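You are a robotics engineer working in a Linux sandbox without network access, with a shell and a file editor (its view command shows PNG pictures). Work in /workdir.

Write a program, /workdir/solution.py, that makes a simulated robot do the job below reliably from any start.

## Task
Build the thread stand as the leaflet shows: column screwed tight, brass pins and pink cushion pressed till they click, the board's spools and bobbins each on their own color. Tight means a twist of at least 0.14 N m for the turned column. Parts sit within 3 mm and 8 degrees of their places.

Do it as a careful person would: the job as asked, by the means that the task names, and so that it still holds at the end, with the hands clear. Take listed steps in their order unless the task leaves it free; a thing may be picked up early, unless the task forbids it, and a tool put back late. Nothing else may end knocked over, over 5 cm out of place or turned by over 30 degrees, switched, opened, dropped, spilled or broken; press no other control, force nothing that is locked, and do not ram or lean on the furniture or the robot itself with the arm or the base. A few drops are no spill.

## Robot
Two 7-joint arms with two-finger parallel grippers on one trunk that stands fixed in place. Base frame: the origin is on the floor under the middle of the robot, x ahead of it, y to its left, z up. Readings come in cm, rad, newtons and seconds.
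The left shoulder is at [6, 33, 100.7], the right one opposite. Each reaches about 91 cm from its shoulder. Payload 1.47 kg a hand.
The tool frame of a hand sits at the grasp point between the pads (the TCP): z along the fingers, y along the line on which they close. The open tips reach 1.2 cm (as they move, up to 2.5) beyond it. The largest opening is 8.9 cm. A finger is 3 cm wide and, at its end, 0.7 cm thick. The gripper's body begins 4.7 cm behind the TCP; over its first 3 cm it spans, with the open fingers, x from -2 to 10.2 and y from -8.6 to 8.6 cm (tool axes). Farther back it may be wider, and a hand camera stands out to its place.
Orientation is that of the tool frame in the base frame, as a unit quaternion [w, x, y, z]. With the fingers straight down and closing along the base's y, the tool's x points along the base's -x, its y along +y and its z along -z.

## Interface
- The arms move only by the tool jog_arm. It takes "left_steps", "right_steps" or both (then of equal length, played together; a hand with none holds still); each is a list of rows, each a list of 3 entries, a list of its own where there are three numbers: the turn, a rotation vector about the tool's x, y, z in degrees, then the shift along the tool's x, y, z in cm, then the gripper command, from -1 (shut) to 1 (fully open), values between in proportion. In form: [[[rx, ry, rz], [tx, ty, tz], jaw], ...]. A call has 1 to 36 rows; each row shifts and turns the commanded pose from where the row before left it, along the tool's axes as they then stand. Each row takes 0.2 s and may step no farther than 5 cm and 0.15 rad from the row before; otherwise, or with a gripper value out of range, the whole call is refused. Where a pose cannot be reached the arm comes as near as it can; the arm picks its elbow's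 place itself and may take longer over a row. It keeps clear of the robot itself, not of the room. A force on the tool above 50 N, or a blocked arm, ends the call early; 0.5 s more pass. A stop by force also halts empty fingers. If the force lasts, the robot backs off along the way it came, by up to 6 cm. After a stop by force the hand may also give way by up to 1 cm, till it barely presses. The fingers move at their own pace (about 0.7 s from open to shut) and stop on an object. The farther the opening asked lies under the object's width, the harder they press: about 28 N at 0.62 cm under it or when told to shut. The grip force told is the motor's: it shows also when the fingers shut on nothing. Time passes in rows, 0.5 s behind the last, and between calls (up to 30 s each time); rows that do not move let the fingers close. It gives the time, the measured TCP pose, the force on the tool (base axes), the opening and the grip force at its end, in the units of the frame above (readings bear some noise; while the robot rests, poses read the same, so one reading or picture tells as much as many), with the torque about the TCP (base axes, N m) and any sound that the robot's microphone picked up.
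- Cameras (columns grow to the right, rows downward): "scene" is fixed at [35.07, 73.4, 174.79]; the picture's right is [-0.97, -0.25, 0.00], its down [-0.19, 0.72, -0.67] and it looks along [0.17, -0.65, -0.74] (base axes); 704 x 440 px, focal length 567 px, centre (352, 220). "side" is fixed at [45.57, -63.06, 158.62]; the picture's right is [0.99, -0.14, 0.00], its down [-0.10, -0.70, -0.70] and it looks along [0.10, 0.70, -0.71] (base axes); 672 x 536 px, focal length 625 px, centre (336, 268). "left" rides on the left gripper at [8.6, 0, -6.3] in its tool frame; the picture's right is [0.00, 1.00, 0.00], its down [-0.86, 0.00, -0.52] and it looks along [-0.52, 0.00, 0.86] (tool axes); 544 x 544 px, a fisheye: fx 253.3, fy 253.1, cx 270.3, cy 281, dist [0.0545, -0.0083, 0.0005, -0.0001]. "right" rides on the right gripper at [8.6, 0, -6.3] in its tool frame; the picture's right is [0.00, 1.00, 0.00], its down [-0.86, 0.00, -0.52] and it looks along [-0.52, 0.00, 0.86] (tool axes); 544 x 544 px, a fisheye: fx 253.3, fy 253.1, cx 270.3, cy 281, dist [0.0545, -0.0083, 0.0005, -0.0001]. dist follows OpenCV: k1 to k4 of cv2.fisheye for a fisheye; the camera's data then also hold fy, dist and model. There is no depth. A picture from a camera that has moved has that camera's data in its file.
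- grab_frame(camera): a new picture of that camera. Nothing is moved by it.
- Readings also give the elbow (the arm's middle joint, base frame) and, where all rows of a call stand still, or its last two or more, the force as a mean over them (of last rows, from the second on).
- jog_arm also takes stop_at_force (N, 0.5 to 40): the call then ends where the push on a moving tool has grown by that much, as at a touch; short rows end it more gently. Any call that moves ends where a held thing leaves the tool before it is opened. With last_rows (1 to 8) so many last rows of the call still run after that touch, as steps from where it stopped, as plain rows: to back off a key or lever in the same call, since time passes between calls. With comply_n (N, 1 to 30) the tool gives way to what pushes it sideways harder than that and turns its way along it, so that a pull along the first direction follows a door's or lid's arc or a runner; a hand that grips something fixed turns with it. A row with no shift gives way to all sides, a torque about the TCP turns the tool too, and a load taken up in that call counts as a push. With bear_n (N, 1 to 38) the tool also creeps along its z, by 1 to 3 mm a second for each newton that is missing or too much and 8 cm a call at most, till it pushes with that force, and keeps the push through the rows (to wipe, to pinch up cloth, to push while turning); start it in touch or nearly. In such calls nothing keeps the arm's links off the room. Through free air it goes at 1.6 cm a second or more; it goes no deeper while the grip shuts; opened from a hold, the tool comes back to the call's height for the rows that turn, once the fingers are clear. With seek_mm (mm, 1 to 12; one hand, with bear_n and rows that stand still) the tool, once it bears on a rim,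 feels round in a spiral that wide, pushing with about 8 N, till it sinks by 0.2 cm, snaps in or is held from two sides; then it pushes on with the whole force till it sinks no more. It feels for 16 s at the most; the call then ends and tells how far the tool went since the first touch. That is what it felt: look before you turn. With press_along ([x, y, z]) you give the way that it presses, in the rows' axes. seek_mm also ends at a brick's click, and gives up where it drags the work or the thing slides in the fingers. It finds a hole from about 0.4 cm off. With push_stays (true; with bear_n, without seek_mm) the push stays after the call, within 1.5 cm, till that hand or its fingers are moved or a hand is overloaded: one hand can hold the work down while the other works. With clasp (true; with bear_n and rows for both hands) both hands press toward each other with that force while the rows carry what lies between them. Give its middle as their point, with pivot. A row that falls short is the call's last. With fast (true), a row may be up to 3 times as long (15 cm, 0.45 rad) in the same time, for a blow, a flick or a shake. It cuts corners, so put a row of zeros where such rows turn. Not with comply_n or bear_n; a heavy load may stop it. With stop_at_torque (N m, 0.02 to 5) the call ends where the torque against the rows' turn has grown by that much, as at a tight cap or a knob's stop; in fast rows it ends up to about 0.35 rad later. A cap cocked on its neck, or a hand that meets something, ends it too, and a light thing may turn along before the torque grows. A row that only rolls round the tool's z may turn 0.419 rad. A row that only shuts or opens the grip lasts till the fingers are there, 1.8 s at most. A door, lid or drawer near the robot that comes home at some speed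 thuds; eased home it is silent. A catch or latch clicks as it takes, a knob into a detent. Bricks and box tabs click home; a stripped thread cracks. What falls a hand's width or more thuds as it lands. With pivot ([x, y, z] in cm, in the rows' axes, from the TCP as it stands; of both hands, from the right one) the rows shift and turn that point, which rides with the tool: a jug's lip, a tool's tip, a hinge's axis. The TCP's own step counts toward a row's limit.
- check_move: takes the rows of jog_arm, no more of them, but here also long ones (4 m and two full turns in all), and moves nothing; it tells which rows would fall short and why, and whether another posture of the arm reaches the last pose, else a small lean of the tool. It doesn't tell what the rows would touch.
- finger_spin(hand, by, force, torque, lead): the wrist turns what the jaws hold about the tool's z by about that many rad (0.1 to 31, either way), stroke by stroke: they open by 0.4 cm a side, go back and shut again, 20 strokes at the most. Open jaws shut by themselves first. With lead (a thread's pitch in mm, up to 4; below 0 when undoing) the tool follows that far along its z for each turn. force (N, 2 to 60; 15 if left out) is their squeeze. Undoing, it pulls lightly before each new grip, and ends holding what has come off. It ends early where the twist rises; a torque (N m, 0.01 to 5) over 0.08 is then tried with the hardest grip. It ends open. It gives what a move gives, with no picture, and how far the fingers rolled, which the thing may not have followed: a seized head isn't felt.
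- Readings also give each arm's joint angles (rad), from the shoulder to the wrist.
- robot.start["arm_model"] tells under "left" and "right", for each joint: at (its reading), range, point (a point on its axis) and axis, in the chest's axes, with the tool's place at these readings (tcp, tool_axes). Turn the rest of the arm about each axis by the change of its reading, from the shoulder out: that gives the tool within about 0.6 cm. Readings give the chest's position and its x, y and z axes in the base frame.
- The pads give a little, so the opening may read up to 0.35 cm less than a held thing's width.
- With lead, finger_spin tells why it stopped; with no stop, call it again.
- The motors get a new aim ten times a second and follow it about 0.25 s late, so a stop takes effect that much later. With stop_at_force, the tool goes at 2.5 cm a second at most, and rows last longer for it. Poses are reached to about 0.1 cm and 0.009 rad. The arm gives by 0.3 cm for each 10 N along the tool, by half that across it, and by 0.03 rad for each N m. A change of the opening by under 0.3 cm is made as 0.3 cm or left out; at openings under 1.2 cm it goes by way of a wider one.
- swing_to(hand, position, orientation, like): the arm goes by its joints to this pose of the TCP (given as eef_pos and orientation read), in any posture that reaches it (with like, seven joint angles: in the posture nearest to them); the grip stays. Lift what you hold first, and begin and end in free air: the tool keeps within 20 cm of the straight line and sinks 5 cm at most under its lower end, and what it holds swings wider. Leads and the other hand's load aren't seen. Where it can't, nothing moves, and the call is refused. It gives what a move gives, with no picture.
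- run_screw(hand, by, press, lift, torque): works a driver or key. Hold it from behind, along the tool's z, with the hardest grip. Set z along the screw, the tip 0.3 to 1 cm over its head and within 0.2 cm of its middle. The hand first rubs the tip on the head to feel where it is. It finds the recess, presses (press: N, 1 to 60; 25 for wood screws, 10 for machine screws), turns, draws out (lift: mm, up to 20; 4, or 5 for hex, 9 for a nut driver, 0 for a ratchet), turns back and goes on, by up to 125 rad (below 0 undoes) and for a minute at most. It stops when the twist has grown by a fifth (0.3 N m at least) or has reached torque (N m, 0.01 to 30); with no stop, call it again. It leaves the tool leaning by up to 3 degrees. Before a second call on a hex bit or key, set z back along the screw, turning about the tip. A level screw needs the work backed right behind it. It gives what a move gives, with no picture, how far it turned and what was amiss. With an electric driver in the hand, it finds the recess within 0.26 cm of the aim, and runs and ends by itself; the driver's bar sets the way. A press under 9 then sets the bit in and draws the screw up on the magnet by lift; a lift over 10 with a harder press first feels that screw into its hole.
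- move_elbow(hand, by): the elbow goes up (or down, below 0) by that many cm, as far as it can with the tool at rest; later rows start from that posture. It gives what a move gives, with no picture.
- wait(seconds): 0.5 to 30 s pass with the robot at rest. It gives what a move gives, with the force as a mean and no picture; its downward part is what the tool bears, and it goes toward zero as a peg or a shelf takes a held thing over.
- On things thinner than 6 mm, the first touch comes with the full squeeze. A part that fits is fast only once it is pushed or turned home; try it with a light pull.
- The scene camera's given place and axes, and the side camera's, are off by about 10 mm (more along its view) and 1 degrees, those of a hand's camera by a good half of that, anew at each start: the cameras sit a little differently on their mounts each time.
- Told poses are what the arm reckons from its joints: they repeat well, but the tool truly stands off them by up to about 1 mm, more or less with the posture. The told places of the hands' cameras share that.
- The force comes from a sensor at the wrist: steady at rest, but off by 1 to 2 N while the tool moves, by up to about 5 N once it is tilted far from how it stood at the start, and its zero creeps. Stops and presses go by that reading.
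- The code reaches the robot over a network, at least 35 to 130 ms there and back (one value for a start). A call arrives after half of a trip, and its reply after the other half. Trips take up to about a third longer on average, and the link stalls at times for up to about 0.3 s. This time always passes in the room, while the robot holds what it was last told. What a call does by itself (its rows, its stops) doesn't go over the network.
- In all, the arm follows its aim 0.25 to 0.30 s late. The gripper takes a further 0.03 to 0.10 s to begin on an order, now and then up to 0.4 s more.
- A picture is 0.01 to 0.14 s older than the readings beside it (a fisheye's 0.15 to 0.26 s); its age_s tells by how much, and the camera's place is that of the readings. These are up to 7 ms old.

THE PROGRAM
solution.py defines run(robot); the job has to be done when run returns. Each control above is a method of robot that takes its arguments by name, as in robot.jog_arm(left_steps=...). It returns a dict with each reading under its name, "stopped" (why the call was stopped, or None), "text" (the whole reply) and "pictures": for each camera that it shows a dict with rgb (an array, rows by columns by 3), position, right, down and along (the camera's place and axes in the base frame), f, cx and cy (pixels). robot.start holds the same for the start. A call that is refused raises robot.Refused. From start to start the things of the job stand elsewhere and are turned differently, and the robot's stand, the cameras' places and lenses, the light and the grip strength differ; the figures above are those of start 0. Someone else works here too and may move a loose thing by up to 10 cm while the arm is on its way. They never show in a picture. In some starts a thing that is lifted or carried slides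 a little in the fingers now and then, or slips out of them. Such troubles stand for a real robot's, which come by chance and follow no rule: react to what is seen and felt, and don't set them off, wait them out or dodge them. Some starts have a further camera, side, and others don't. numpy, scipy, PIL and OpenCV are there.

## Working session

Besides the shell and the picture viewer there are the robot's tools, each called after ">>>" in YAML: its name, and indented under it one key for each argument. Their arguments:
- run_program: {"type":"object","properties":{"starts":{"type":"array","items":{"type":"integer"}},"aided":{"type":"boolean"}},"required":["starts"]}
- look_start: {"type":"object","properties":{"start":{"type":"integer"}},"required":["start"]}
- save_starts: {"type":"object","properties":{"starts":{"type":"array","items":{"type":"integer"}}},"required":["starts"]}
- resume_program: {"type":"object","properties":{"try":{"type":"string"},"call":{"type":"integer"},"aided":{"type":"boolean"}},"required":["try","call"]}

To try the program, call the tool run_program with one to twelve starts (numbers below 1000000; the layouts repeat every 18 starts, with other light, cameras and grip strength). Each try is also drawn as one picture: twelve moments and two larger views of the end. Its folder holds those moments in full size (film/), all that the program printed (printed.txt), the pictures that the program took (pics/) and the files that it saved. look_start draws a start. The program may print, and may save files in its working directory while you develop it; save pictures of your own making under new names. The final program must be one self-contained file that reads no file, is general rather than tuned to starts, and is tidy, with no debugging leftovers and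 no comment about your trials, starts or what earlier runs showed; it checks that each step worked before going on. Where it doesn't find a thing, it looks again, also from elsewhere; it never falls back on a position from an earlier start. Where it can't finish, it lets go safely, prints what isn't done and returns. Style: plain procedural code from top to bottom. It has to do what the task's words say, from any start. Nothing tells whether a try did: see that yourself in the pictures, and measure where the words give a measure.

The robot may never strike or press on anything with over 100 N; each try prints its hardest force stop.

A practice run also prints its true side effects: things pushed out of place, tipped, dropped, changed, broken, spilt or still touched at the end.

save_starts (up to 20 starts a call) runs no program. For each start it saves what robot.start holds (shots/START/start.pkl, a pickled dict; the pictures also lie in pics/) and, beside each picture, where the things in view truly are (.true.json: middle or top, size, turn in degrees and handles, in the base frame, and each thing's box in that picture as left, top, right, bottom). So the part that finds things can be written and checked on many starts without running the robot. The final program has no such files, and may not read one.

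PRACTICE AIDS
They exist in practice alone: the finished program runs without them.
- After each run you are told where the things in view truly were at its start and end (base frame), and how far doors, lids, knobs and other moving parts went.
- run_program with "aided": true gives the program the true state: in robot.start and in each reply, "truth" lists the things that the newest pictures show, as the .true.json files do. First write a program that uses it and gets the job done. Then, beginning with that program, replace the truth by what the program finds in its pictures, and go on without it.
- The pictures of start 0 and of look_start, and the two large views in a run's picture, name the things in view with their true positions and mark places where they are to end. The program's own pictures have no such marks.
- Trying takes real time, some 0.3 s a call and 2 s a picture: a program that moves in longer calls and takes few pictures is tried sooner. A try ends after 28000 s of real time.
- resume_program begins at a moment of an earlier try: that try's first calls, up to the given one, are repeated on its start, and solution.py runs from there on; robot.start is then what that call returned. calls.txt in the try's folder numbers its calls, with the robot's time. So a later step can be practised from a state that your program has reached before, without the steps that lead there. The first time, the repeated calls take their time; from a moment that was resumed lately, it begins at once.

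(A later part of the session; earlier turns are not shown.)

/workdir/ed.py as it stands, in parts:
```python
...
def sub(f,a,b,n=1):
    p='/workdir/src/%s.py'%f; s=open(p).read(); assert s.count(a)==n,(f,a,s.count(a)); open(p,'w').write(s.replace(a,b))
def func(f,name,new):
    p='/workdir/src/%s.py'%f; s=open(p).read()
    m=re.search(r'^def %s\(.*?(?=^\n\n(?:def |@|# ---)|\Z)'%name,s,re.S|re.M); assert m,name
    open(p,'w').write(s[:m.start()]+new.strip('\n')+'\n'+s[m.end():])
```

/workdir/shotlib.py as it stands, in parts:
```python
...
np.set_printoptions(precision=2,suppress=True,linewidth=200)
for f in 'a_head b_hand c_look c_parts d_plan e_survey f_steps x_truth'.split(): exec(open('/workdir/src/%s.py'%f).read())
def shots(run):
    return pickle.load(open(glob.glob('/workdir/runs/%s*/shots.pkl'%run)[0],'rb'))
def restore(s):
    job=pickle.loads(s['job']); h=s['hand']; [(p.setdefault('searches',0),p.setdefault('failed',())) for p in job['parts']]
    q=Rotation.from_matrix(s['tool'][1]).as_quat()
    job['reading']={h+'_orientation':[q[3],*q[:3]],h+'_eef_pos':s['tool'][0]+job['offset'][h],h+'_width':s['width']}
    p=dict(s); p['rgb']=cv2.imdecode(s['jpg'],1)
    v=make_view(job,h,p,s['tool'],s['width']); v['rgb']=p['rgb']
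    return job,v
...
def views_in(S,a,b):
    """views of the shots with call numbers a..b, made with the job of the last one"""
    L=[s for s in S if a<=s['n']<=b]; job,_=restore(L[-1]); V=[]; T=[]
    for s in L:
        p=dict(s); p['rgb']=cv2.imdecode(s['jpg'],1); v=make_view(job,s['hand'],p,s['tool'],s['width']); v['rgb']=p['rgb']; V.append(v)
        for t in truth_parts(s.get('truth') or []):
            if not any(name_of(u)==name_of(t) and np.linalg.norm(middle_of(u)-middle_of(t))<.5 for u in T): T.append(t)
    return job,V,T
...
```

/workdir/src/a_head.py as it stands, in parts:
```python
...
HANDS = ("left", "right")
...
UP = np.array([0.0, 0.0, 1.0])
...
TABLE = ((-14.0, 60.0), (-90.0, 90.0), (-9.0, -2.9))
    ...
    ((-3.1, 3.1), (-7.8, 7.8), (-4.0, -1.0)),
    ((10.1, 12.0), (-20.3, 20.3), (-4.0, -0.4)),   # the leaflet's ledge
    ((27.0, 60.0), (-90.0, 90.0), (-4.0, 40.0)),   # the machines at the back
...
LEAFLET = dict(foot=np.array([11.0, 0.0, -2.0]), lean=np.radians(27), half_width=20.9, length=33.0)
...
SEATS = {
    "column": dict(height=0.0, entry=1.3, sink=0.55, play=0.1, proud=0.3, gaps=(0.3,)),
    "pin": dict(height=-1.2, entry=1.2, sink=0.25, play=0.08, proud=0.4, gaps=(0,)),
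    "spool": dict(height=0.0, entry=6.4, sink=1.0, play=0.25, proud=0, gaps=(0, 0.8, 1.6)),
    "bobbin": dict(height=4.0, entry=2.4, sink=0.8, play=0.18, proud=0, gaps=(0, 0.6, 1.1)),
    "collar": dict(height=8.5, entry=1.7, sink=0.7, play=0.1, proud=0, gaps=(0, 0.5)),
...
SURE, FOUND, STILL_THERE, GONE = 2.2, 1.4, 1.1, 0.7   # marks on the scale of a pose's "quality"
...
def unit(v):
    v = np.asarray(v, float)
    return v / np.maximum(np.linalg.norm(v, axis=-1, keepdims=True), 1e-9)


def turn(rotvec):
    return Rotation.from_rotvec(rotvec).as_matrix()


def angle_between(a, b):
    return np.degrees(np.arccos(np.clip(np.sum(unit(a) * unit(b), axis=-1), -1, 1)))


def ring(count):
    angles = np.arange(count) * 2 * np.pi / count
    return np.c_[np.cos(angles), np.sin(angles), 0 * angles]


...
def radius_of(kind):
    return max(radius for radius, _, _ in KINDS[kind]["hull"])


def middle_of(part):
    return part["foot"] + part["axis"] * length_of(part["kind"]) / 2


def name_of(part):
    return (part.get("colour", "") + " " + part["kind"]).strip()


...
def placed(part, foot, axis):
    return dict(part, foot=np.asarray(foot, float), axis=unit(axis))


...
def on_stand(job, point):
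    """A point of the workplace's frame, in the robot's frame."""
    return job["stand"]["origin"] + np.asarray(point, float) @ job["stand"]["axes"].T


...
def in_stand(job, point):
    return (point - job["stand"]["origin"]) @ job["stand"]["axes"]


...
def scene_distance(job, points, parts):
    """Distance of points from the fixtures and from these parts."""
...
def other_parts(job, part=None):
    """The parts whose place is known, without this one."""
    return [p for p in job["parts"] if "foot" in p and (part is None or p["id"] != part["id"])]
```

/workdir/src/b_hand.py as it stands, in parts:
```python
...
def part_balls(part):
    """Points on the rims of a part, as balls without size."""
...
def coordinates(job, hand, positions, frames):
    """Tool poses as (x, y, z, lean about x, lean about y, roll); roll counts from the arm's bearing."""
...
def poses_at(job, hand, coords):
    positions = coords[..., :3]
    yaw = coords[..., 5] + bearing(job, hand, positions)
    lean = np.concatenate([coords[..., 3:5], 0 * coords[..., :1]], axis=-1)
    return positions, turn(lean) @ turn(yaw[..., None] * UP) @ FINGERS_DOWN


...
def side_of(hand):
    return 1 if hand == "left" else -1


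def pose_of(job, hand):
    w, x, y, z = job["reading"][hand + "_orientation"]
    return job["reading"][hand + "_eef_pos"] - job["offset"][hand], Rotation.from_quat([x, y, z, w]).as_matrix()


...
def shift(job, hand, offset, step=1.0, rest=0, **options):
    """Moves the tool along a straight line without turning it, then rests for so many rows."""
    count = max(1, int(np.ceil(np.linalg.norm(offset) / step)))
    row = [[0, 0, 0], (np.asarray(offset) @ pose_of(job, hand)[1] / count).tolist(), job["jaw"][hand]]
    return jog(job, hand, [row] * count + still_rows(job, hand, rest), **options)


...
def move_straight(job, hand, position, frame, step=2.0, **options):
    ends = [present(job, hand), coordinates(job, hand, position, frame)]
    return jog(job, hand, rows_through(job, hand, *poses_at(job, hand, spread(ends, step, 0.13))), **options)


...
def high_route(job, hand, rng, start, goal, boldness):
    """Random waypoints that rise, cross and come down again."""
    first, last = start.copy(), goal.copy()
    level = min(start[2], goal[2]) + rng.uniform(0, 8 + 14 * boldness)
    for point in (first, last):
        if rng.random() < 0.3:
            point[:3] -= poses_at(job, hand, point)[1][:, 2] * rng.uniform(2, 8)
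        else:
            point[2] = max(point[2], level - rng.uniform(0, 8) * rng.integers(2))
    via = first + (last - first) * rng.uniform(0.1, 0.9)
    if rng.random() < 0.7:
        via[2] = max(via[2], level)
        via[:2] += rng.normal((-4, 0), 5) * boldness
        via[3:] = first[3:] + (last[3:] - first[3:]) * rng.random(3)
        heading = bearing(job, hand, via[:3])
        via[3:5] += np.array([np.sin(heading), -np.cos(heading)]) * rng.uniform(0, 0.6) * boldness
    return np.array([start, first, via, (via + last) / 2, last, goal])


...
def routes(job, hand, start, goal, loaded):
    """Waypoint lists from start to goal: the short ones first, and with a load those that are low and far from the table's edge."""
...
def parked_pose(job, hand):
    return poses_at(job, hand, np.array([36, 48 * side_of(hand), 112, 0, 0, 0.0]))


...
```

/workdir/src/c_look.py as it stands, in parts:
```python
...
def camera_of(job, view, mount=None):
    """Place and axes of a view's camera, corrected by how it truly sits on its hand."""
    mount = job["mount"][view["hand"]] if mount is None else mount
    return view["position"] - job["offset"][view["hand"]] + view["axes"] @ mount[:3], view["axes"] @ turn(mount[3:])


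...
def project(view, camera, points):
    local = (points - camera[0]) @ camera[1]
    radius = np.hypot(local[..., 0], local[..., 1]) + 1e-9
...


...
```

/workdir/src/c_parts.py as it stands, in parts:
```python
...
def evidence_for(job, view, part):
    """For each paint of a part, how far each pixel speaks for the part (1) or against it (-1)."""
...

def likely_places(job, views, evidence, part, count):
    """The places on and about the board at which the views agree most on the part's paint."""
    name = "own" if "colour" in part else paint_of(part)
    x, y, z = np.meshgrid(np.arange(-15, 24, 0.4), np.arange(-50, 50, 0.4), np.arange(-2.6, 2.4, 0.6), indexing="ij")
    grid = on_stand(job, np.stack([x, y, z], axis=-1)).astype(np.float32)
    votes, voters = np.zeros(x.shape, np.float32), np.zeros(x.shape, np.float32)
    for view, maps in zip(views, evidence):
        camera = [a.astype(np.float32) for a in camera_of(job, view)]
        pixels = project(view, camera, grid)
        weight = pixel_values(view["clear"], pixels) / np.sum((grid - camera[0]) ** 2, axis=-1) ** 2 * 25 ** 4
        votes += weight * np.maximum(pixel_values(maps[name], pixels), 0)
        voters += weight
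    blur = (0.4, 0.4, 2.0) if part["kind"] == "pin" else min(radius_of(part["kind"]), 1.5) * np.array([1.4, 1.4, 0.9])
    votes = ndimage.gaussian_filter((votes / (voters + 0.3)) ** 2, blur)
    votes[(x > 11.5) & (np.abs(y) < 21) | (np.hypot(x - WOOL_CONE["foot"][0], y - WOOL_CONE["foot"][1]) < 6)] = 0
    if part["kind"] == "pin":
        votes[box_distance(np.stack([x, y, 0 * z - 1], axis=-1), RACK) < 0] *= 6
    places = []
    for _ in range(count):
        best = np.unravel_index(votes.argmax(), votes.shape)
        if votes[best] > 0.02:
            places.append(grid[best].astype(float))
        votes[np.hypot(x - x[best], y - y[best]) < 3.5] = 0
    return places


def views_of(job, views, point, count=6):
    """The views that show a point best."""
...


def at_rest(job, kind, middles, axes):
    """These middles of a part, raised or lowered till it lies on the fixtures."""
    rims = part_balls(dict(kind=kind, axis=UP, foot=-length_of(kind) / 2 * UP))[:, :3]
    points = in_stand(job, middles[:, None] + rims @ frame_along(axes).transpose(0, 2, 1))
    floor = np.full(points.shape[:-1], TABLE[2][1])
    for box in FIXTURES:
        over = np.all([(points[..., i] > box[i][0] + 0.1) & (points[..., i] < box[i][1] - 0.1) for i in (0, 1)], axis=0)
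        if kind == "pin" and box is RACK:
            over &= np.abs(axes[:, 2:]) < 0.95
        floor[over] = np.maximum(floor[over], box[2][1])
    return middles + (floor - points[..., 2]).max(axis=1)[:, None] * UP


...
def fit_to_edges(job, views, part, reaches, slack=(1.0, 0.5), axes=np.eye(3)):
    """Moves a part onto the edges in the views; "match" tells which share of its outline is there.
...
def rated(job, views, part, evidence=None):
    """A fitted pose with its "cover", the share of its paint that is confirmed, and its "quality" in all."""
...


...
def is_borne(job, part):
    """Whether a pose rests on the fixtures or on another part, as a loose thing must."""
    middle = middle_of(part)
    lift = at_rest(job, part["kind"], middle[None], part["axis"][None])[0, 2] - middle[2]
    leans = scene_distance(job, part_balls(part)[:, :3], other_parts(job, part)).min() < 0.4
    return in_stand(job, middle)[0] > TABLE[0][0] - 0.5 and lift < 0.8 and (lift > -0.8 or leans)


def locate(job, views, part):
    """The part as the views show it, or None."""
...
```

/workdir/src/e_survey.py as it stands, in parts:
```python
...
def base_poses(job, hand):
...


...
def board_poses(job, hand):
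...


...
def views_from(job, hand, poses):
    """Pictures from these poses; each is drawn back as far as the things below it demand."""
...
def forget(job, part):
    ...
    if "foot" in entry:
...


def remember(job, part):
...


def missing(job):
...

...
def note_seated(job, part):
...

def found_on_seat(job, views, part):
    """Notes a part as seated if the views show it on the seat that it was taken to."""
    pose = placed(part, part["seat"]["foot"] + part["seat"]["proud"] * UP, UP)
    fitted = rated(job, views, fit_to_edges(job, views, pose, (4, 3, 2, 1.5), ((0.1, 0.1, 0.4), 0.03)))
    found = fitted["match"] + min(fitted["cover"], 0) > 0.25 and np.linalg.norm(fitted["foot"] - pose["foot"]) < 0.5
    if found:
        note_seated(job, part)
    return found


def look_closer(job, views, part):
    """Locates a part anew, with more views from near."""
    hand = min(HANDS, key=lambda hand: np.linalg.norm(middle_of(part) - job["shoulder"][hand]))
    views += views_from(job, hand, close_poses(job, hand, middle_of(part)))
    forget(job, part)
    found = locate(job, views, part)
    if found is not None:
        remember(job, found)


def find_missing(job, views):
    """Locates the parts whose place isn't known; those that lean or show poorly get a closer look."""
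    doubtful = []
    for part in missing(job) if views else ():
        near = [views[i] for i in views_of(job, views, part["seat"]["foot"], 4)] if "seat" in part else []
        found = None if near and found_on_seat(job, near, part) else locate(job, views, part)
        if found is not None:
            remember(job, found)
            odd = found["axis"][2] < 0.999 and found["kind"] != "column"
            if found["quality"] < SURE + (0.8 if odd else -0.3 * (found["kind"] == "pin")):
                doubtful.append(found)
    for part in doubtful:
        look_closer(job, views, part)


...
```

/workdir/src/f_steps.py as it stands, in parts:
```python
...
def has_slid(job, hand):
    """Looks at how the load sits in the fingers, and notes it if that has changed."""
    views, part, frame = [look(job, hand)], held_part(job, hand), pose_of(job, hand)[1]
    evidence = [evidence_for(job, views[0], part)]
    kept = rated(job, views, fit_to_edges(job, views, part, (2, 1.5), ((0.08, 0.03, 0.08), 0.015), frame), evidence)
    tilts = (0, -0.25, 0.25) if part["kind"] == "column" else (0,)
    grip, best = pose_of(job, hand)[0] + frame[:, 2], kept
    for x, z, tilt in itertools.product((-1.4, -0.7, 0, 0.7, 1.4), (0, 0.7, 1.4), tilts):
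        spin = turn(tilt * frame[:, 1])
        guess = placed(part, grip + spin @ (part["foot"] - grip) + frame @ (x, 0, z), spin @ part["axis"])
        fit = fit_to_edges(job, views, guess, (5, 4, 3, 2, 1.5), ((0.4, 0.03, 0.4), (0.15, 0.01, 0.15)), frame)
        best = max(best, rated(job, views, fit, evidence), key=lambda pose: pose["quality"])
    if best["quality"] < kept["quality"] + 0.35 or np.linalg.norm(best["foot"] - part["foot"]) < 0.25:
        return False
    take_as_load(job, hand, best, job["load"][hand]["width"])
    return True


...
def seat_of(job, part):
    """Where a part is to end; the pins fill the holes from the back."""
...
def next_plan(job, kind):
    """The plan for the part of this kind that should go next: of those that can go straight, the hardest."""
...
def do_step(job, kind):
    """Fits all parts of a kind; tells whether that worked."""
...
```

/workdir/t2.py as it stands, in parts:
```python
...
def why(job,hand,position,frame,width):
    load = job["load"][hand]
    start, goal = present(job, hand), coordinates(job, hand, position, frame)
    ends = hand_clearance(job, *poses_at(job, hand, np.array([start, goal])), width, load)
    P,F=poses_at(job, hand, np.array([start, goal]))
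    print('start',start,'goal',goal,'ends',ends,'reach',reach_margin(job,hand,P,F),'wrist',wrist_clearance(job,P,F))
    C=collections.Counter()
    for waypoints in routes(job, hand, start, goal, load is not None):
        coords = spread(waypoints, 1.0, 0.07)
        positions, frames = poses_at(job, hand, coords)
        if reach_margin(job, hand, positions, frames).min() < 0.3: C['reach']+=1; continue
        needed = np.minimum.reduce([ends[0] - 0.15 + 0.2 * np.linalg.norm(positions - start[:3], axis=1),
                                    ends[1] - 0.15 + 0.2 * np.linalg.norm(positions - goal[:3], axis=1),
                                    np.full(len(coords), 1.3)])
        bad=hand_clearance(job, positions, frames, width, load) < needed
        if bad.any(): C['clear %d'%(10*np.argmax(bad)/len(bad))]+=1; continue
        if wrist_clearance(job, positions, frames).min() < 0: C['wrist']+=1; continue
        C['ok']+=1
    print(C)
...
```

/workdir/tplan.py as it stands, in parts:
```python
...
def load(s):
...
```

View /workdir/v/a.png

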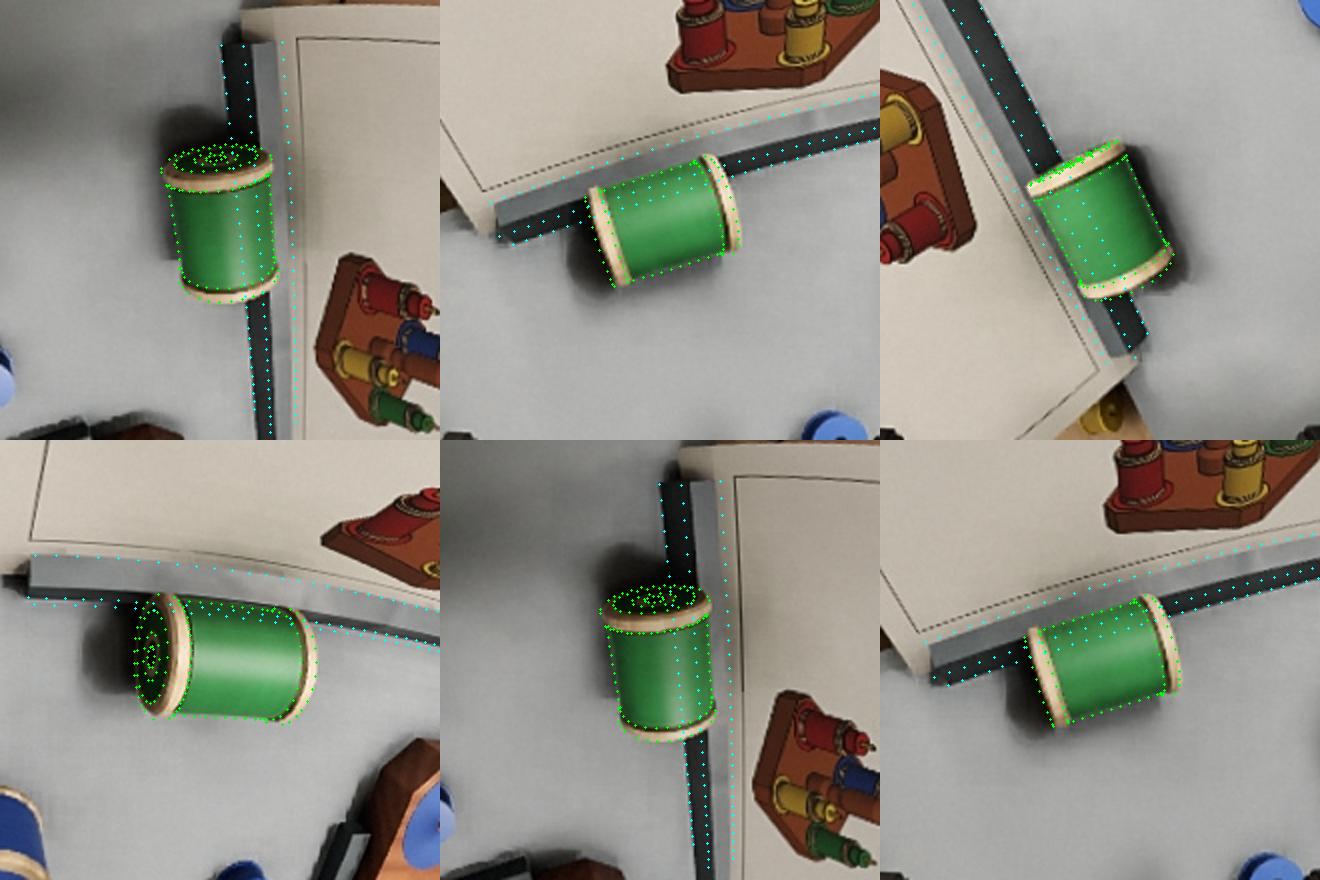

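```bash
cd /workdir && cat > tedge.py <<'E'
from shotlib import *
def edge_map(run,lines_fn,A,B):
    S=[s for s in shots(run) if 15<s['n']<72]; job,V,T=views_in(shots(run),15,72)
    tot=np.zeros((len(A),len(B))); 
    for v in V:
        g=v['tones'][...,0]; m=np.hypot(cv2.Sobel(g,cv2.CV_32F,1,0),cv2.Sobel(g,cv2.CV_32F,0,1)); m=np.minimum(m,1.5)*v['clear']
        cam=camera_of(job,v)
        a,b=np.meshgrid(A,B,indexing='ij'); P=on_stand(job,lines_fn(a,b)); px=project(v,cam,P)
        w=np.minimum(1,(22/np.linalg.norm(P-cam[0],axis=-1))**2)
        tot+=(cv2.remap(m,px[...,0].reshape(-1,px.shape[2]).astype(np.float32),px[...,1].reshape(-1,px.shape[2]).astype(np.float32),cv2.INTER_LINEAR).reshape(px.shape[:-1])*w).mean(-1)
    return tot
def along_y(y0,y1): return lambda a,b: np.stack(np.broadcast_arrays(a[...,None],np.linspace(y0,y1,40),b[...,None]),-1)
def along_x(x0,x1): return lambda a,b: np.stack(np.broadcast_arrays(np.linspace(x0,x1,20),a[...,None],b[...,None]),-1)
def peaks(t,A,B,n=4):
    mx=ndimage.maximum_filter(t,5); i,j=np.nonzero(t==mx); o=np.argsort(-t[i,j])[:n]
    return ' '.join('(%.2f,%.2f|%.1f)'%(A[i[k]],B[j[k]],t[i[k],j[k]]) for k in o)
Z=np.arange(-3.2,.6,.05)
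for run in sys.argv[1:]:
    for name,fn,A in (('ledge y+',along_y(8,19),np.arange(9.5,12.5,.05)),('ledge y-',along_y(-19,-8),np.arange(9.5,12.5,.05)),('front y+',along_y(10,30),np.arange(-11,-9,.05)),('table y+',along_y(10,30),np.arange(-15,-13,.05)),('rack',along_y(-28,-11),np.arange(-8,-3.5,.05)),('jig y',along_x(-2.5,2.5),np.arange(6,9,.05))):
        print(run,name,peaks(edge_map(run,fn,A,Z),A,Z))
E
(OMP_NUM_THREADS=1 python tedge.py 023_start0 023_start2 > o1.txt &  OMP_NUM_THREADS=1 python tedge.py 023_start4 023_start5 > o2.txt; wait); cat o1.txt o2.txt | sort -k2,3
```

```text
023_start0 front y+ (-9.85,-1.85|3.0) (-9.90,-0.45|2.7) (-9.90,-0.70|2.7) (-9.75,-3.00|2.4)
023_start2 front y+ (-9.85,-2.05|3.2) (-9.90,-1.15|2.6) (-9.90,-0.55|2.6) (-9.90,-0.75|2.6)
023_start4 front y+ (-9.75,-1.85|3.8) (-9.85,-0.40|3.2) (-9.80,-0.75|3.2) (-9.90,0.35|2.9)
023_start5 front y+ (-9.75,-1.95|3.0) (-9.75,-0.50|2.9) (-9.80,0.15|2.6) (-9.80,0.55|2.6)
023_start0 jig y (7.65,-1.05|9.1) (6.55,-0.00|8.4) (7.95,-1.55|7.8) (8.05,-1.85|7.7)
023_start2 jig y (6.60,-0.05|7.0) (7.65,-1.00|6.8) (7.90,-1.55|5.3) (6.80,-0.90|5.2)
023_start4 jig y (7.60,-0.95|9.9) (6.55,0.05|9.1) (7.90,-1.50|7.7) (8.00,-1.85|7.7)
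023_start5 jig y (7.65,-1.05|8.5) (6.60,-0.00|7.7) (7.90,-1.60|7.2) (7.15,-0.50|6.3)
023_start0 ledge y+ (10.05,-1.90|9.5) (10.50,-0.80|8.0) (10.05,0.35|6.7) (11.45,-3.20|6.2)
023_start2 ledge y+ (10.05,-1.90|9.3) (10.50,-0.75|8.5) (10.10,0.30|6.4) (11.40,-3.20|6.1)
023_start4 ledge y+ (10.50,-0.70|8.2) (10.05,-1.75|8.1) (9.50,0.15|7.1) (10.10,0.40|6.6)
023_start5 ledge y+ (10.15,-2.00|9.6) (10.60,-0.85|8.3) (9.50,0.15|6.8) (10.10,0.40|6.6)
023_start0 ledge y- (10.20,-1.95|9.3) (10.60,-0.80|8.2) (9.50,0.10|6.6) (11.55,-3.20|6.3)
023_start2 ledge y- (10.15,-1.95|9.2) (10.55,-0.75|8.4) (10.05,0.35|5.6) (11.35,-3.20|4.6)
023_start4 ledge y- (10.10,-1.95|10.2) (10.50,-0.75|9.5) (11.50,-3.20|6.6) (9.50,0.10|6.0)
023_start5 ledge y- (10.15,-1.95|9.4) (10.55,-0.75|8.1) (11.50,-3.20|6.3) (10.05,0.30|6.1)
023_start2 rack (-4.40,-1.10|5.0) (-4.45,-1.25|4.9) (-4.50,-1.45|4.9) (-4.55,-1.65|4.9)
023_start4 rack (-4.60,-0.40|6.9) (-4.40,-1.00|6.6) (-7.05,-0.40|6.4) (-4.35,0.40|5.8)
023_start5 rack (-4.90,-2.95|5.0) (-4.40,-1.15|5.0) (-4.85,-2.80|5.0) (-5.10,-2.20|4.9)
023_start0 rack (-6.95,-0.50|5.2) (-4.35,-1.15|5.0) (-6.85,-1.10|4.9) (-6.80,-1.35|4.9)
023_start0 table y+ (-14.00,-3.20|4.0) (-13.75,-1.05|2.2) (-13.45,-0.60|2.1) (-13.40,-0.35|2.1)
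023_start2 table y+ (-13.70,-2.75|2.4) (-13.60,-1.85|1.8) (-13.55,-1.50|1.8) (-13.50,-1.20|1.7)
023_start4 table y+ (-14.00,-3.20|3.9) (-13.80,-1.50|2.3) (-13.75,-1.25|2.3) (-13.70,-0.75|2.3)
023_start5 table y+ (-13.90,-3.15|3.2) (-13.60,-2.75|3.0) (-13.75,-2.15|2.0) (-13.05,-2.00|2.0)
```

```bash
cd /workdir && cat > tseat.py <<'E'
from shotlib import *
def test(job,views,part,foot):
    ev=[evidence_for(job,v,part) for v in views]
    r=radius_of(part['kind'])+.3
    out=[]
    for off in np.r_[np.zeros((1,3)),r*ring(10)]:
        pose=placed(part,foot+off,UP)
        f=rated(job,views,fit_to_edges(job,views,pose,(4,3,2,1.5),((0.1,0.1,0.4),0.03)),ev); f['shift']=np.linalg.norm(f['foot']-pose['foot']); f['off']=np.linalg.norm((f['foot']-foot)[:2]); out.append(f)
    s=out[0]; ok=s['match']+min(s['cover'],0)>.25 and s['shift']<.5
    alts=[f['quality'] for f in out[1:] if f['off']>.7*r and abs(f['foot'][2]-foot[2])<.3]
    return ok,s['quality'],max(alts,default=0),s
rng=np.random.default_rng(0)
for run in sys.argv[1:]:
  for s in shots(run):
    if s['stack'][-1:]!=['seat_part']: continue
    job,v=restore(s)
    ps=[p for p in job['parts'] if 'seat' in p and not p['seated'] and 'colour' in p]
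    if not ps: continue
    part=ps[0]; foot=part['seat']['foot']
    ok,q,a,f=test(job,[v],part,foot)
    sight=foot-camera_of(job,v)[0]; h=unit(sight*(1,1,0)); r=radius_of(part['kind'])+.28
    neg=[test(job,[v],part,foot+sg*r*h) for sg in (1,-1)]
    print(run[-8:],s['n'],name_of(part).ljust(13),'down %3.0f'%angle_between(sight,-UP),int(ok),'q %.1f alt %.1f m%.2f c%.2f'%(q,a,f['match'],f['cover']),'| neg',*['%d %.1f/%.1f'%n[:3] for n in neg])
E
(OMP_NUM_THREADS=1 python tseat.py 023_start0 023_start1 023_start2 > o1.txt &  OMP_NUM_THREADS=1 python tseat.py 023_start3 023_start4 023_start5 > o2.txt; wait); cat o1.txt o2.txt
```

```text
3_start0 302 red spool     down  19 1 q 2.9 alt 0.6 m0.75 c-0.09 | neg 0 0.3/2.9 0 0.3/2.8
3_start0 364 yellow spool  down  31 1 q 2.1 alt 0.0 m0.52 c0.03 | neg 0 0.3/0.3 0 0.1/0.3
3_start0 512 blue spool    down  31 1 q 3.0 alt 0.5 m0.67 c0.34 | neg 0 0.3/0.5 0 0.5/0.5
3_start0 776 green spool   down  71 1 q 3.1 alt 2.3 m0.61 c0.65 | neg 1 2.1/3.1 1 1.7/3.0
3_start0 799 green bobbin  down  24 1 q 2.1 alt 0.7 m0.52 c-0.03 | neg 0 -0.0/1.1 0 0.5/0.8
3_start0 818 red bobbin    down  34 1 q 1.5 alt 0.5 m0.40 c-0.07 | neg 0 -0.2/0.9 0 0.5/0.7
3_start0 839 blue bobbin   down  35 1 q 2.2 alt 1.0 m0.56 c-0.03 | neg 0 -0.1/0.6 0 0.6/1.1
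3_start0 870 yellow bobbin down  66 1 q 1.9 alt 0.9 m0.45 c0.12 | neg 0 0.8/1.6 0 0.5/1.0
3_start1 302 blue spool    down   7 1 q 2.6 alt 0.0 m0.66 c-0.07 | neg 0 -0.3/0.6 0 0.0/0.5
3_start1 321 yellow spool  down  34 1 q 2.2 alt -0.0 m0.56 c-0.03 | neg 0 0.3/0.9 0 0.3/0.4
3_start1 340 red spool     down  31 0 q 0.8 alt -0.2 m0.32 c-0.46 | neg 0 0.1/0.1 0 -0.6/0.7
3_start1 343 red spool     down  12 1 q 2.4 alt 0.1 m0.64 c-0.19 | neg 0 -0.2/0.8 0 0.4/0.6
3_start1 346 red spool     down  14 1 q 3.0 alt 0.4 m0.77 c-0.08 | neg 0 -0.3/2.8 0 0.4/0.4
3_start1 349 red spool     down  23 1 q 3.1 alt 0.3 m0.77 c0.01 | neg 0 0.4/3.2 0 0.5/3.0
3_start1 382 green spool   down   3 1 q 3.5 alt 0.1 m0.88 c-0.06 | neg 0 -0.4/3.4 0 -0.1/3.3
3_start1 406 yellow bobbin down  24 1 q 1.5 alt 0.5 m0.38 c-0.05 | neg 0 0.3/1.0 0 0.2/1.2
3_start1 425 red bobbin    down  35 1 q 1.9 alt 0.9 m0.49 c-0.07 | neg 0 -0.3/1.6 0 0.4/0.6
3_start1 442 green bobbin  down  11 1 q 1.2 alt 1.1 m0.29 c0.03 | neg 0 -0.1/0.5 0 0.8/0.5
3_start1 461 blue bobbin   down  29 1 q 2.7 alt 0.9 m0.67 c-0.02 | neg 0 -0.3/2.5 0 0.9/2.5
3_start2 295 green spool   down  14 1 q 2.3 alt 0.2 m0.61 c-0.11 | neg 0 -0.2/2.3 0 -0.3/2.5
3_start2 315 blue spool    down  20 1 q 2.8 alt 0.3 m0.70 c-0.01 | neg 0 0.4/2.7 0 -0.1/2.7
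3_start2 333 yellow spool  down  34 1 q 2.1 alt 0.2 m0.48 c0.21 | neg 0 0.4/0.4 0 0.2/0.4
3_start2 350 red spool     down  33 1 q 2.8 alt 0.1 m0.65 c0.17 | neg 0 0.1/0.7 0 0.2/2.3
3_start2 367 blue bobbin   down  36 1 q 2.2 alt 0.5 m0.55 c0.03 | neg 0 0.0/2.1 0 0.2/2.2
3_start2 412 green bobbin  down  23 1 q 2.1 alt 0.6 m0.52 c0.05 | neg 0 -0.2/1.0 0 0.8/0.6
3_start2 437 red bobbin    down  67 1 q 2.1 alt 1.1 m0.44 c0.31 | neg 0 1.2/1.3 0 0.5/1.2
3_start2 551 yellow bobbin down  39 1 q 1.4 alt 0.7 m0.36 c-0.00 | neg 0 -0.1/0.3 0 0.3/0.4
3_start3 337 yellow spool  down  86 1 q 3.4 alt 2.3 m0.67 c0.69 | neg 1 2.1/2.0 1 2.1/1.7
3_start3 355 blue spool    down  16 1 q 2.7 alt 0.1 m0.70 c-0.15 | neg 0 -0.1/2.7 0 -0.0/2.6
3_start3 373 red spool     down  31 1 q 2.8 alt 0.1 m0.64 c0.21 | neg 0 0.1/0.5 0 0.3/0.6
3_start3 407 green spool   down   7 1 q 3.0 alt 0.4 m0.77 c-0.09 | neg 0 -0.1/0.8 0 0.1/0.6
3_start3 424 green bobbin  down  51 0 q 1.9 alt 0.5 m0.58 c-0.45 | neg 0 0.1/0.4 0 1.3/0.4
3_start3 427 green bobbin  down  48 1 q 2.6 alt 0.6 m0.63 c0.06 | neg 0 1.2/0.7 0 1.0/0.7
3_start3 430 green bobbin  down  40 1 q 1.9 alt 0.7 m0.47 c0.07 | neg 0 1.3/1.9 0 0.8/2.0
3_start3 433 green bobbin  down  34 1 q 2.2 alt 0.9 m0.55 c-0.01 | neg 0 0.5/1.3 0 0.6/1.2
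3_start3 453 blue bobbin   down  24 1 q 2.1 alt 0.5 m0.53 c0.03 | neg 0 -0.4/0.8 0 0.3/0.5
3_start3 500 red bobbin    down  35 1 q 1.8 alt 0.4 m0.47 c-0.12 | neg 0 -0.2/1.5 0 0.3/1.5
3_start3 519 yellow bobbin down  34 1 q 1.9 alt 0.7 m0.49 c-0.08 | neg 0 -0.2/1.4 0 0.3/1.2
3_start4 318 green spool   down   7 1 q 2.9 alt 0.1 m0.75 c-0.10 | neg 0 -0.2/2.8 0 0.2/2.9
3_start4 343 blue spool    down  74 1 q 3.1 alt 3.2 m0.61 c0.61 | neg 1 3.1/2.9 1 2.2/3.1
3_start4 360 yellow spool  down  19 1 q 2.1 alt 0.3 m0.52 c0.01 | neg 0 0.3/0.4 0 -0.2/0.6
3_start4 378 red spool     down  32 1 q 2.3 alt 0.0 m0.59 c-0.10 | neg 0 0.2/0.5 0 -0.1/0.6
3_start4 397 green bobbin  down  24 0 q 1.3 alt 0.4 m0.38 c-0.28 | neg 0 -0.4/0.4 0 0.2/0.5
3_start4 400 green bobbin  down  47 1 q 2.2 alt 0.8 m0.52 c0.09 | neg 0 1.2/0.8 0 1.0/0.7
3_start4 403 green bobbin  down  41 1 q 2.2 alt 1.1 m0.52 c0.09 | neg 0 0.9/2.3 0 1.1/1.9
3_start4 406 green bobbin  down  36 1 q 2.4 alt 0.7 m0.58 c0.05 | neg 0 0.8/0.7 0 0.4/0.8
3_start4 425 red bobbin    down  35 1 q 2.2 alt 0.7 m0.57 c-0.08 | neg 0 0.0/0.9 0 0.6/1.1
3_start4 443 blue bobbin   down  22 1 q 1.9 alt 1.2 m0.45 c0.07 | neg 0 0.1/1.2 0 1.2/1.1
3_start4 460 yellow bobbin down  40 1 q 2.0 alt 1.1 m0.48 c0.03 | neg 0 0.5/1.3 0 0.5/0.6
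3_start5 342 red spool     down  16 1 q 3.2 alt 0.4 m0.82 c-0.09 | neg 0 -0.0/2.9 0 0.5/3.0
3_start5 359 green spool   down  34 1 q 2.9 alt 0.6 m0.66 c0.28 | neg 0 0.4/2.0 0 0.5/0.8
3_start5 377 yellow spool  down  34 1 q 2.1 alt 0.2 m0.52 c0.04 | neg 0 0.3/0.9 0 0.4/0.5
3_start5 396 blue spool    down  34 1 q 3.0 alt 0.3 m0.67 c0.32 | neg 0 0.2/0.6 0 0.7/1.0
3_start5 413 green bobbin  down  56 1 q 2.0 alt 0.7 m0.47 c0.12 | neg 0 0.6/0.6 0 0.9/1.4
3_start5 430 blue bobbin   down  39 1 q 2.4 alt 0.8 m0.59 c0.04 | neg 0 0.4/0.7 0 1.4/0.7
3_start5 447 red bobbin    down  39 1 q 2.2 alt 0.8 m0.57 c-0.06 | neg 0 0.1/0.6 0 1.2/0.8
3_start5 475 yellow bobbin down  77 1 q 1.6 alt 2.4 m0.36 c0.20 | neg 0 1.1/1.5 1 2.5/1.8
```

```bash
cd /workdir && cat ed.py && cat > mock.py <<'E'
# kinematic dry run of planning and routes (no physics, no pictures): mock.py SEED N..
__name__='x'; exec(open('tplan.py').read())
class Robot:
    class Refused(Exception): pass
    def __init__(s): s.pose={}; s.w=dict.fromkeys(HANDS,8.88); s.hold=dict.fromkeys(HANDS,0); s.n=0; s.rows=0
    def reading(s):
        r=dict(stopped=None,text='')
        for h,(p,f) in s.pose.items():
            q=Rotation.from_matrix(f).as_quat(); c=coordinates(s.job,h,p,f)
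            r.update({h+'_orientation':[q[3],*q[:3]],h+'_eef_pos':p+s.job['offset'][h],h+'_width':s.w[h],h+'_force':[0,0,0],h+'_joint angles':[0,0,0,0,0,1,c[5]*side_of(h)]})
        return r
    def check_move(s,**k): return dict(text='')
    def jog_arm(s,left_steps=None,right_steps=None,**k):
        h='left' if left_steps else 'right'; p,f=s.pose[h]; s.n+=1
        for r,t,j in left_steps or right_steps:
            p=p+f@t; f=f@turn(np.radians(r)); s.w[h]=max((j+1)*4.44,s.hold[h]); s.rows+=1
        s.pose[h]=(p,f); return s.reading()
look=lambda job,hand:{}
seen_again=lambda job,views,part,*a,**k:part
forget_moved=lambda *a:False
has_slid=lambda *a:False
feel_length=lambda job,hand,home,frame,seat:home
is_upside_down=lambda *a:False
def feel_in(job,hand,home,frame,seat): move_straight(job,hand,home+(seat['entry']-seat['sink'])*UP,frame); job['H']=home; return True
def press(job,hand,*a): move_straight(job,hand,job['H'],pose_of(job,hand)[1]); job['heard']='snap'
def slide_down(job,hand,height,u): shift(job,hand,(max(height,job['H'][2])-pose_of(job,hand)[0][2])*UP)
def found_on_seat(job,views,part): note_seated(job,part); return True
def refit_base(job,hand): return views_from(job,hand,base_poses(job,hand)[:3])
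def twist_home(*a): return 1
def turn_about(job,hand,centre,pose,start,end,step,**k): return 'x'
def search(job):
    print('   SEARCH',[name_of(p) for p in missing(job)])
    for p in missing(job): p['foot']=p['was']; p['searches']+=2
    views_from(job,'left',board_poses(job,'left'))
_pick=pick
def pick(job,plan):
    job['P']=plan; return _pick(job,plan)
_ra=reach_around
def reach_around(job,hand,part,*a):
    r=_ra(job,hand,part,*a)
    if r is None: print('   no reach',name_of(part),in_stand(job,middle_of(part)))
    else: job['robot'].hold[hand]=2.55 if part['seated'] else job['P']['width']
    return r
_wd=withdraw
def withdraw(job,hand):
    if job['load'][hand] is None: job['robot'].hold[hand]=0
    _wd(job,hand)
_sd=set_down
def set_down(job,hand,goals):
    print('   relay',name_of(goals[0])); _sd(job,hand,goals)
_fr=find_route; FAIL=[]
def find_route(job,hand,position,frame,width):
    t=time.time(); r=_fr(job,hand,position,frame,width); FAIL.append((r is None,time.time()-t))
    if r is None: print('   no route',hand,'loaded' if job['load'][hand] else '',in_stand(job,pose_of(job,hand)[0]),in_stand(job,position),flush=True)
    return r
def shuffle(job,rng):
    for p in job['parts']:
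        if p['kind']!='pin' and rng.random()<.3:
            for _ in range(50):
                m=middle_of(p)+np.r_[rng.uniform(-8,8,2),0]; m=at_rest(job,p['kind'],m[None],p['axis'][None])[0]; q=placed(p,p['foot']+m-middle_of(p),p['axis']); B=part_balls(q)[:,:3]; L=in_stand(job,B)
                if scene_distance(job,B+.3*UP,other_parts(job,p)).min()>.2 and L[:,2].min()<-1.9 and L[:,0].min()>-10 and L[:,0].max()<10 and np.abs(L[:,1]).max()<33: p['foot']=q['foot']; break
seed=int(sys.argv[1])
for s in map(int,sys.argv[2:]):
    job=load(s); R=Robot(); R.job=job; job.update(robot=R,jaw=dict.fromkeys(HANDS,1),load=dict.fromkeys(HANDS),heard='')
    for p in job['parts']: p['clicked']=False
    if seed: shuffle(job,np.random.default_rng(seed*100+s))
    for h in HANDS: R.pose[h]=parked_pose(job,h)
    job['reading']=R.reading(); t=time.time(); FAIL.clear(); print('start',s,flush=True)
    ok=[do_step(job,kind) for kind in SEATS]
    print('  ',ok,'calls',R.n,'rows',R.rows,'routes',len(FAIL),'failed',sum(f for f,_ in FAIL),'%.0f s, routes %.0f s'%(time.time()-t,sum(t for _,t in FAIL)),flush=True)
E
export OMP_NUM_THREADS=1; (timeout 550 python mock.py 0 2 6 7 8 9 > o1.txt 2>&1 &  timeout 550 python mock.py 0 3 12 13 15 17 > o2.txt 2>&1; wait); cat o1.txt o2.txt | cut -c1-150
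```

```text
import re
def sub(f,a,b,n=1):
    p='/workdir/src/%s.py'%f; s=open(p).read(); assert s.count(a)==n,(f,a,s.count(a)); open(p,'w').write(s.replace(a,b))
def func(f,name,new):
    p='/workdir/src/%s.py'%f; s=open(p).read()
    m=re.search(r'^def %s\(.*?(?=^\n\n(?:def |@|# ---)|\Z)'%name,s,re.S|re.M); assert m,name
    open(p,'w').write(s[:m.start()]+new.strip('\n')+'\n'+s[m.end():])
start 2
   relay column
Traceback (most recent call last):
  File "/workdir/mock.py", line 69, in <module>
    ok=[do_step(job,kind) for kind in SEATS]
        ~~~~~~~^^^^^^^^^^
  File "<string>", line 439, in do_step
  File "<string>", line 418, in finish_part
  File "<string>", line 336, in screw_tight
  File "<string>", line 310, in twist_on
KeyError: 'left_wrist_torque'
start 3
   no route right  [-27.9 -47.   23.1] [ 0.   0.  12.5]
   no reach column [0.  0.  5.4]
   no route right  [-27.9 -47.   23.1] [ 0.   0.  12.5]
   no reach column [0.  0.  5.4]
   no route right  [-27.9 -47.   23.1] [ 0.   0.  12.5]
   no reach column [0.  0.  5.4]
Traceback (most recent call last):
  File "/workdir/mock.py", line 69, in <module>
    ok=[do_step(job,kind) for kind in SEATS]
        ~~~~~~~^^^^^^^^^^
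  File "<string>", line 439, in do_step
  File "<string>", line 418, in finish_part
  File "<string>", line 336, in screw_tight
  File "<string>", line 310, in twist_on
KeyError: 'left_wrist_torque'
```

```bash
cd /workdir && cp -r src src_023 && sed -i 's/^def twist_home(\*a): return 1/def twist_home(*a): return 1\ntwist_on=lambda *a:0/' mock.py && cat > e1.py <<'E'
from ed import *
sub('b_hand','''        if rng.random() < 0.3:
            point[:3] -= poses_at(job, hand, point)[1][:, 2] * rng.uniform(2, 8)
        else:''','''        choice = rng.random()
        if choice < 0.25:
            point[:3] -= poses_at(job, hand, point)[1][:, 2] * rng.uniform(2, 8)
        elif choice < 0.4 * boldness + 0.25:
            point[:3] += unit(rng.normal((-0.5, 0, 0.5), (1, 1, 0.4))) * rng.uniform(2, 10)
        else:''')
sub('b_hand','''    for waypoints in routes(job, hand, start, goal, load is not None):
''','''    for room, waypoints in itertools.product((1.3, 0.6), routes(job, hand, start, goal, load is not None)):
''')
sub('b_hand','np.full(len(coords), 1.3)])','np.full(len(coords), room)])')
sub('a_head','((10.1, 12.0), (-20.3, 20.3), (-4.0, -0.4)),','((10.2, 12.0), (-20.3, 20.3), (-4.0, -0.7)),')
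sub('c_parts','(points[..., i] > box[i][0] + 0.1) & (points[..., i] < box[i][1] - 0.1)','(points[..., i] > box[i][0] + 0.35) & (points[..., i] < box[i][1] - 0.35)')
sub('c_parts','''    votes[(x > 11.5) & (np.abs(y) < 21) | (np.hypot''','''    votes[on_leaflet(x, y) | (np.hypot''')
sub('c_parts','''def likely_places(''','''def on_leaflet(x, y):
    return (x > LEAFLET["foot"][0] - 0.5) & (np.abs(y) < LEAFLET["half_width"])


def likely_places(''')
sub('c_parts','''    return in_stand(job, middle)[0] > TABLE[0][0] - 0.5 and lift < 0.8 and (lift > -0.8 or leans)''',
'''    x, y, _ = in_stand(job, middle)
    return x > TABLE[0][0] - 0.5 and not on_leaflet(x, y) and lift < 0.8 and (lift > -0.8 or leans)''')
sub('f_steps','''    if best["quality"] < kept["quality"] + 0.35 or np.linalg.norm(best["foot"] - part["foot"]) < 0.25:
        return False''','''    sight = unit(middle_of(part) - camera_of(job, views[0])[0])
    if best["quality"] < kept["quality"] + 0.6 or np.linalg.norm(np.cross(best["foot"] - part["foot"], sight)) < 0.25:
        return False''')
sub('f_steps','''    """Looks at how the load sits in the fingers, and notes it if that has changed."""''','''    """Looks at how the load sits in the fingers, and notes it if that has changed across the line of sight."""''')
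func('e_survey','found_on_seat','''
def found_on_seat(job, views, part):
    """Notes a part as seated if the views show it on the seat that it was taken to.

    Seen from the side alone, it might as well stand before its pin or behind it.
    """
    pose = placed(part, part["seat"]["foot"] + part["seat"]["proud"] * UP, UP)
    if not any(angle_between(camera_of(job, view)[0] - pose["foot"], UP) < 58 for view in views):
        return False
    fitted = rated(job, views, fit_to_edges(job, views, pose, (4, 3, 2, 1.5), ((0.1, 0.1, 0.4), 0.03)))
    found = fitted["match"] + min(fitted["cover"], 0) > 0.25 and np.linalg.norm(fitted["foot"] - pose["foot"]) < 0.5
    if found:
        note_seated(job, part)
    return found


def beside_seat(job, views, part):
    """A bobbin as it rests on its spool next to the pin, or None."""
    guesses = [placed(part, part["seat"]["foot"] + offset, UP) for offset in 1.3 * ring(16)]
    poses = [rated(job, views, fit_to_edges(job, views, pose, (3, 2, 1.5), ((0.2, 0.2, 0.1), 0.03))) for pose in guesses]
    best = max(poses, key=lambda pose: pose["quality"])
    return best if best["quality"] > FOUND + 0.3 else None
''')
sub('e_survey','''        found = None if near and found_on_seat(job, near, part) else locate(job, views, part)
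        if found is not None:
            remember(job, found)
''','''        if found_on_seat(job, near, part):
            continue
        found = locate(job, views, part)
        if found is None and near and part["kind"] == "bobbin" and beside_seat(job, near, part):
            remember(job, beside_seat(job, near, part))
        if found is not None:
            remember(job, found)
''')
E
python e1.py; export OMP_NUM_THREADS=1; (timeout 570 python mock.py 0 2 6 7 8 9 > o1.txt 2>&1 &  timeout 570 python mock.py 0 3 12 13 15 17 > o2.txt 2>&1; wait); cat o1.txt o2.txt | cut -c1-150
```

```text
start 2
   relay column
The column is screwed in with 1.00 N m.
   [True, True, True, True, True, True] calls 184 rows 1238 routes 40 failed 0 16 s, routes 6 s
start 6
   relay column
The column is screwed in with 1.00 N m.
   [True, True, True, True, True, True] calls 186 rows 1323 routes 42 failed 0 16 s, routes 6 s
start 7
The column is screwed in with 1.00 N m.
   [True, True, True, True, True, True] calls 176 rows 1193 routes 38 failed 0 16 s, routes 6 s
start 8
The column is screwed in with 1.00 N m.
   [True, True, True, True, True, True] calls 178 rows 1287 routes 40 failed 0 16 s, routes 6 s
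start 9
The column is screwed in with 1.00 N m.
   [True, True, True, True, True, True] calls 176 rows 1197 routes 38 failed 0 19 s, routes 9 s
start 3
The column is screwed in with 1.00 N m.
   relay green spool
   [True, True, True, True, True, True] calls 187 rows 1401 routes 43 failed 0 18 s, routes 8 s
start 12
The column is screwed in with 1.00 N m.
   [True, True, True, True, True, True] calls 179 rows 1269 routes 40 failed 0 17 s, routes 7 s
start 13
   relay column
The column is screwed in with 1.00 N m.
   [True, True, True, True, True, True] calls 184 rows 1291 routes 40 failed 0 17 s, routes 8 s
start 15
   relay column
The column is screwed in with 1.00 N m.
   [True, True, True, True, True, True] calls 184 rows 1267 routes 40 failed 0 18 s, routes 8 s
start 17
The column is screwed in with 1.00 N m.
   [True, True, True, True, True, True] calls 179 rows 1308 routes 41 failed 0 18 s, routes 7 s
```

```bash
cd /workdir && cat > e1.py <<'E'
from ed import *
func('e_survey','beside_seat','''
def beside_seat(job, views, part):
    """A bobbin as it rests on its spool, next to the pin that it was taken to, or None."""
    if part["kind"] != "bobbin" or "seat" not in part:
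        return None
    near = [views[i] for i in views_of(job, views, part["seat"]["foot"], 4)]
    guesses = [placed(part, part["seat"]["foot"] + offset, UP) for offset in 1.3 * ring(16) if near]
    poses = [rated(job, near, fit_to_edges(job, near, pose, (3, 2, 1.5), ((0.2, 0.2, 0.1), 0.03))) for pose in guesses]
    return max((pose for pose in poses if pose["quality"] > FOUND), key=lambda pose: pose["quality"], default=None)
''')
sub('e_survey','''        if found_on_seat(job, near, part):
            continue
        found = locate(job, views, part)
        if found is None and near and part["kind"] == "bobbin" and beside_seat(job, near, part):
            remember(job, beside_seat(job, near, part))
''','''        if near and found_on_seat(job, near, part):
            continue
        found = locate(job, views, part) or beside_seat(job, views, part)
''')
sub('e_survey','''    found = locate(job, views, part)
    if found is not None:
        remember(job, found)


def find_missing''','''    found = locate(job, views, part) or beside_seat(job, views, part)
    if found is not None:
        remember(job, found)


def find_missing''')
E
python e1.py; cat > t1.py <<'E'
from shotlib import *
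S=shots('023_start5'); job,V,T=views_in(S,475,530); print(len(V))
p=[p for p in job['parts'] if name_of(p)=='yellow bobbin'][0]; forget(job,p)
t=[t for t in T if name_of(t)=='yellow bobbin'][0]
print(views_of(job,V,p['seat']['foot'],4))
b=beside_seat(job,V,p); print(b and (b['quality'],middle_of(b)-middle_of(t)), found_on_seat(job,[V[i] for i in views_of(job,V,p['seat']['foot'],4)],p), locate(job,V,p))
if b:
    remember(job,b); [q.update(done=q['seated']) for q in job['parts']]
    job['reading']={}
    pl=next_plan(job,'bobbin'); print(pl and (pl['score'],pl['hand'],bool(pl['seat'])))
# correctly seated or empty seats must give None
S=shots('023_start4'); 
for a,b in ((398,406),):
    job,V,T=views_in(S,a,b)
    for p in job['parts']:
        if p['kind']=='bobbin':
            p['seat']=seat_of(job,p); f=p.pop('foot',None); r=beside_seat(job,V,p); print(name_of(p),r and (r['quality'],r['foot']-p['seat']['foot']))
# spool at the ledge
S=shots('023_start0')
for a,b in ((313,330),(313,344),(392,483),(632,734)):
    job,V,T=views_in(S,a,b); p=[p for p in job['parts'] if name_of(p)=='green spool'][0]; forget(job,p); r=locate(job,V,p); print(r and (in_stand(job,middle_of(r)),r['axis'],r['match'],r['cover']))
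E
export OMP_NUM_THREADS=1; (timeout 570 python t1.py > o1.txt 2>&1 &  timeout 570 python mock.py 1 0 1 2 3 4 5 6 7 8 9 10 12 13 14 15 16 17 > o2.txt 2>&1; wait); cat o1.txt;  grep -v -E "screwed|relay" o2.txt | cut -c1-150
```

```text
6
[0, 3, 2, 5]
None False None
yellow bobbin None
red bobbin None
green bobbin None
blue bobbin None
(array([ 8.97, 14.83, -0.48]), array([-0.01,  1.  ,  0.  ]), np.float64(0.5974994088188662), np.float64(0.8986191394940565))
(array([ 9.  , 14.86, -0.48]), array([-0., -1., -0.]), np.float64(0.6080747455162463), np.float64(0.9449146878051259))
(array([ 8.97, 14.83, -0.48]), array([-0.,  1.,  0.]), np.float64(0.5535128554518419), np.float64(0.907399361243818))
(array([ 9.  , 14.77, -0.48]), array([0., 1., 0.]), np.float64(0.5460906564302674), np.float64(0.9299215907882891))
start 0
   [True, True, True, True, True, True] calls 189 rows 1400 routes 45 failed 0 23 s, routes 7 s
start 1
   [True, True, True, True, True, True] calls 194 rows 1369 routes 44 failed 0 18 s, routes 6 s
start 2
   [True, True, True, True, True, True] calls 186 rows 1285 routes 42 failed 0 16 s, routes 6 s
start 3
   [True, True, True, True, True, True] calls 187 rows 1403 routes 43 failed 0 20 s, routes 9 s
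start 4
   [True, True, True, True, True, True] calls 184 rows 1313 routes 40 failed 0 19 s, routes 9 s
start 5
   [True, True, True, True, True, True] calls 176 rows 1234 routes 38 failed 0 20 s, routes 8 s
start 6
   [True, True, True, True, True, True] calls 176 rows 1192 routes 38 failed 0 16 s, routes 7 s
start 7
   [True, True, True, True, True, True] calls 184 rows 1229 routes 40 failed 0 20 s, routes 7 s
start 8
   [True, True, True, True, True, True] calls 180 rows 1337 routes 42 failed 0 18 s, routes 7 s
start 9
   [True, True, True, True, True, True] calls 176 rows 1196 routes 38 failed 0 19 s, routes 8 s
start 10
   [True, True, True, True, True, True] calls 183 rows 1257 routes 39 failed 0 22 s, routes 11 s
start 12
   [True, True, True, True, True, True] calls 180 rows 1298 routes 42 failed 0 19 s, routes 8 s
start 13
   [True, True, True, True, True, True] calls 184 rows 1290 routes 40 failed 0 20 s, routes 10 s
start 14
   [True, True, True, True, True, True] calls 186 rows 1362 routes 42 failed 0 16 s, routes 8 s
start 15
   [True, True, True, True, True, True] calls 184 rows 1259 routes 40 failed 0 21 s, routes 9 s
start 16
   [True, True, True, True, True, True] calls 208 rows 1396 routes 46 failed 0 20 s, routes 7 s
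start 17
   [True, True, True, True, True, True] calls 179 rows 1303 routes 41 failed 0 18 s, routes 7 s
```

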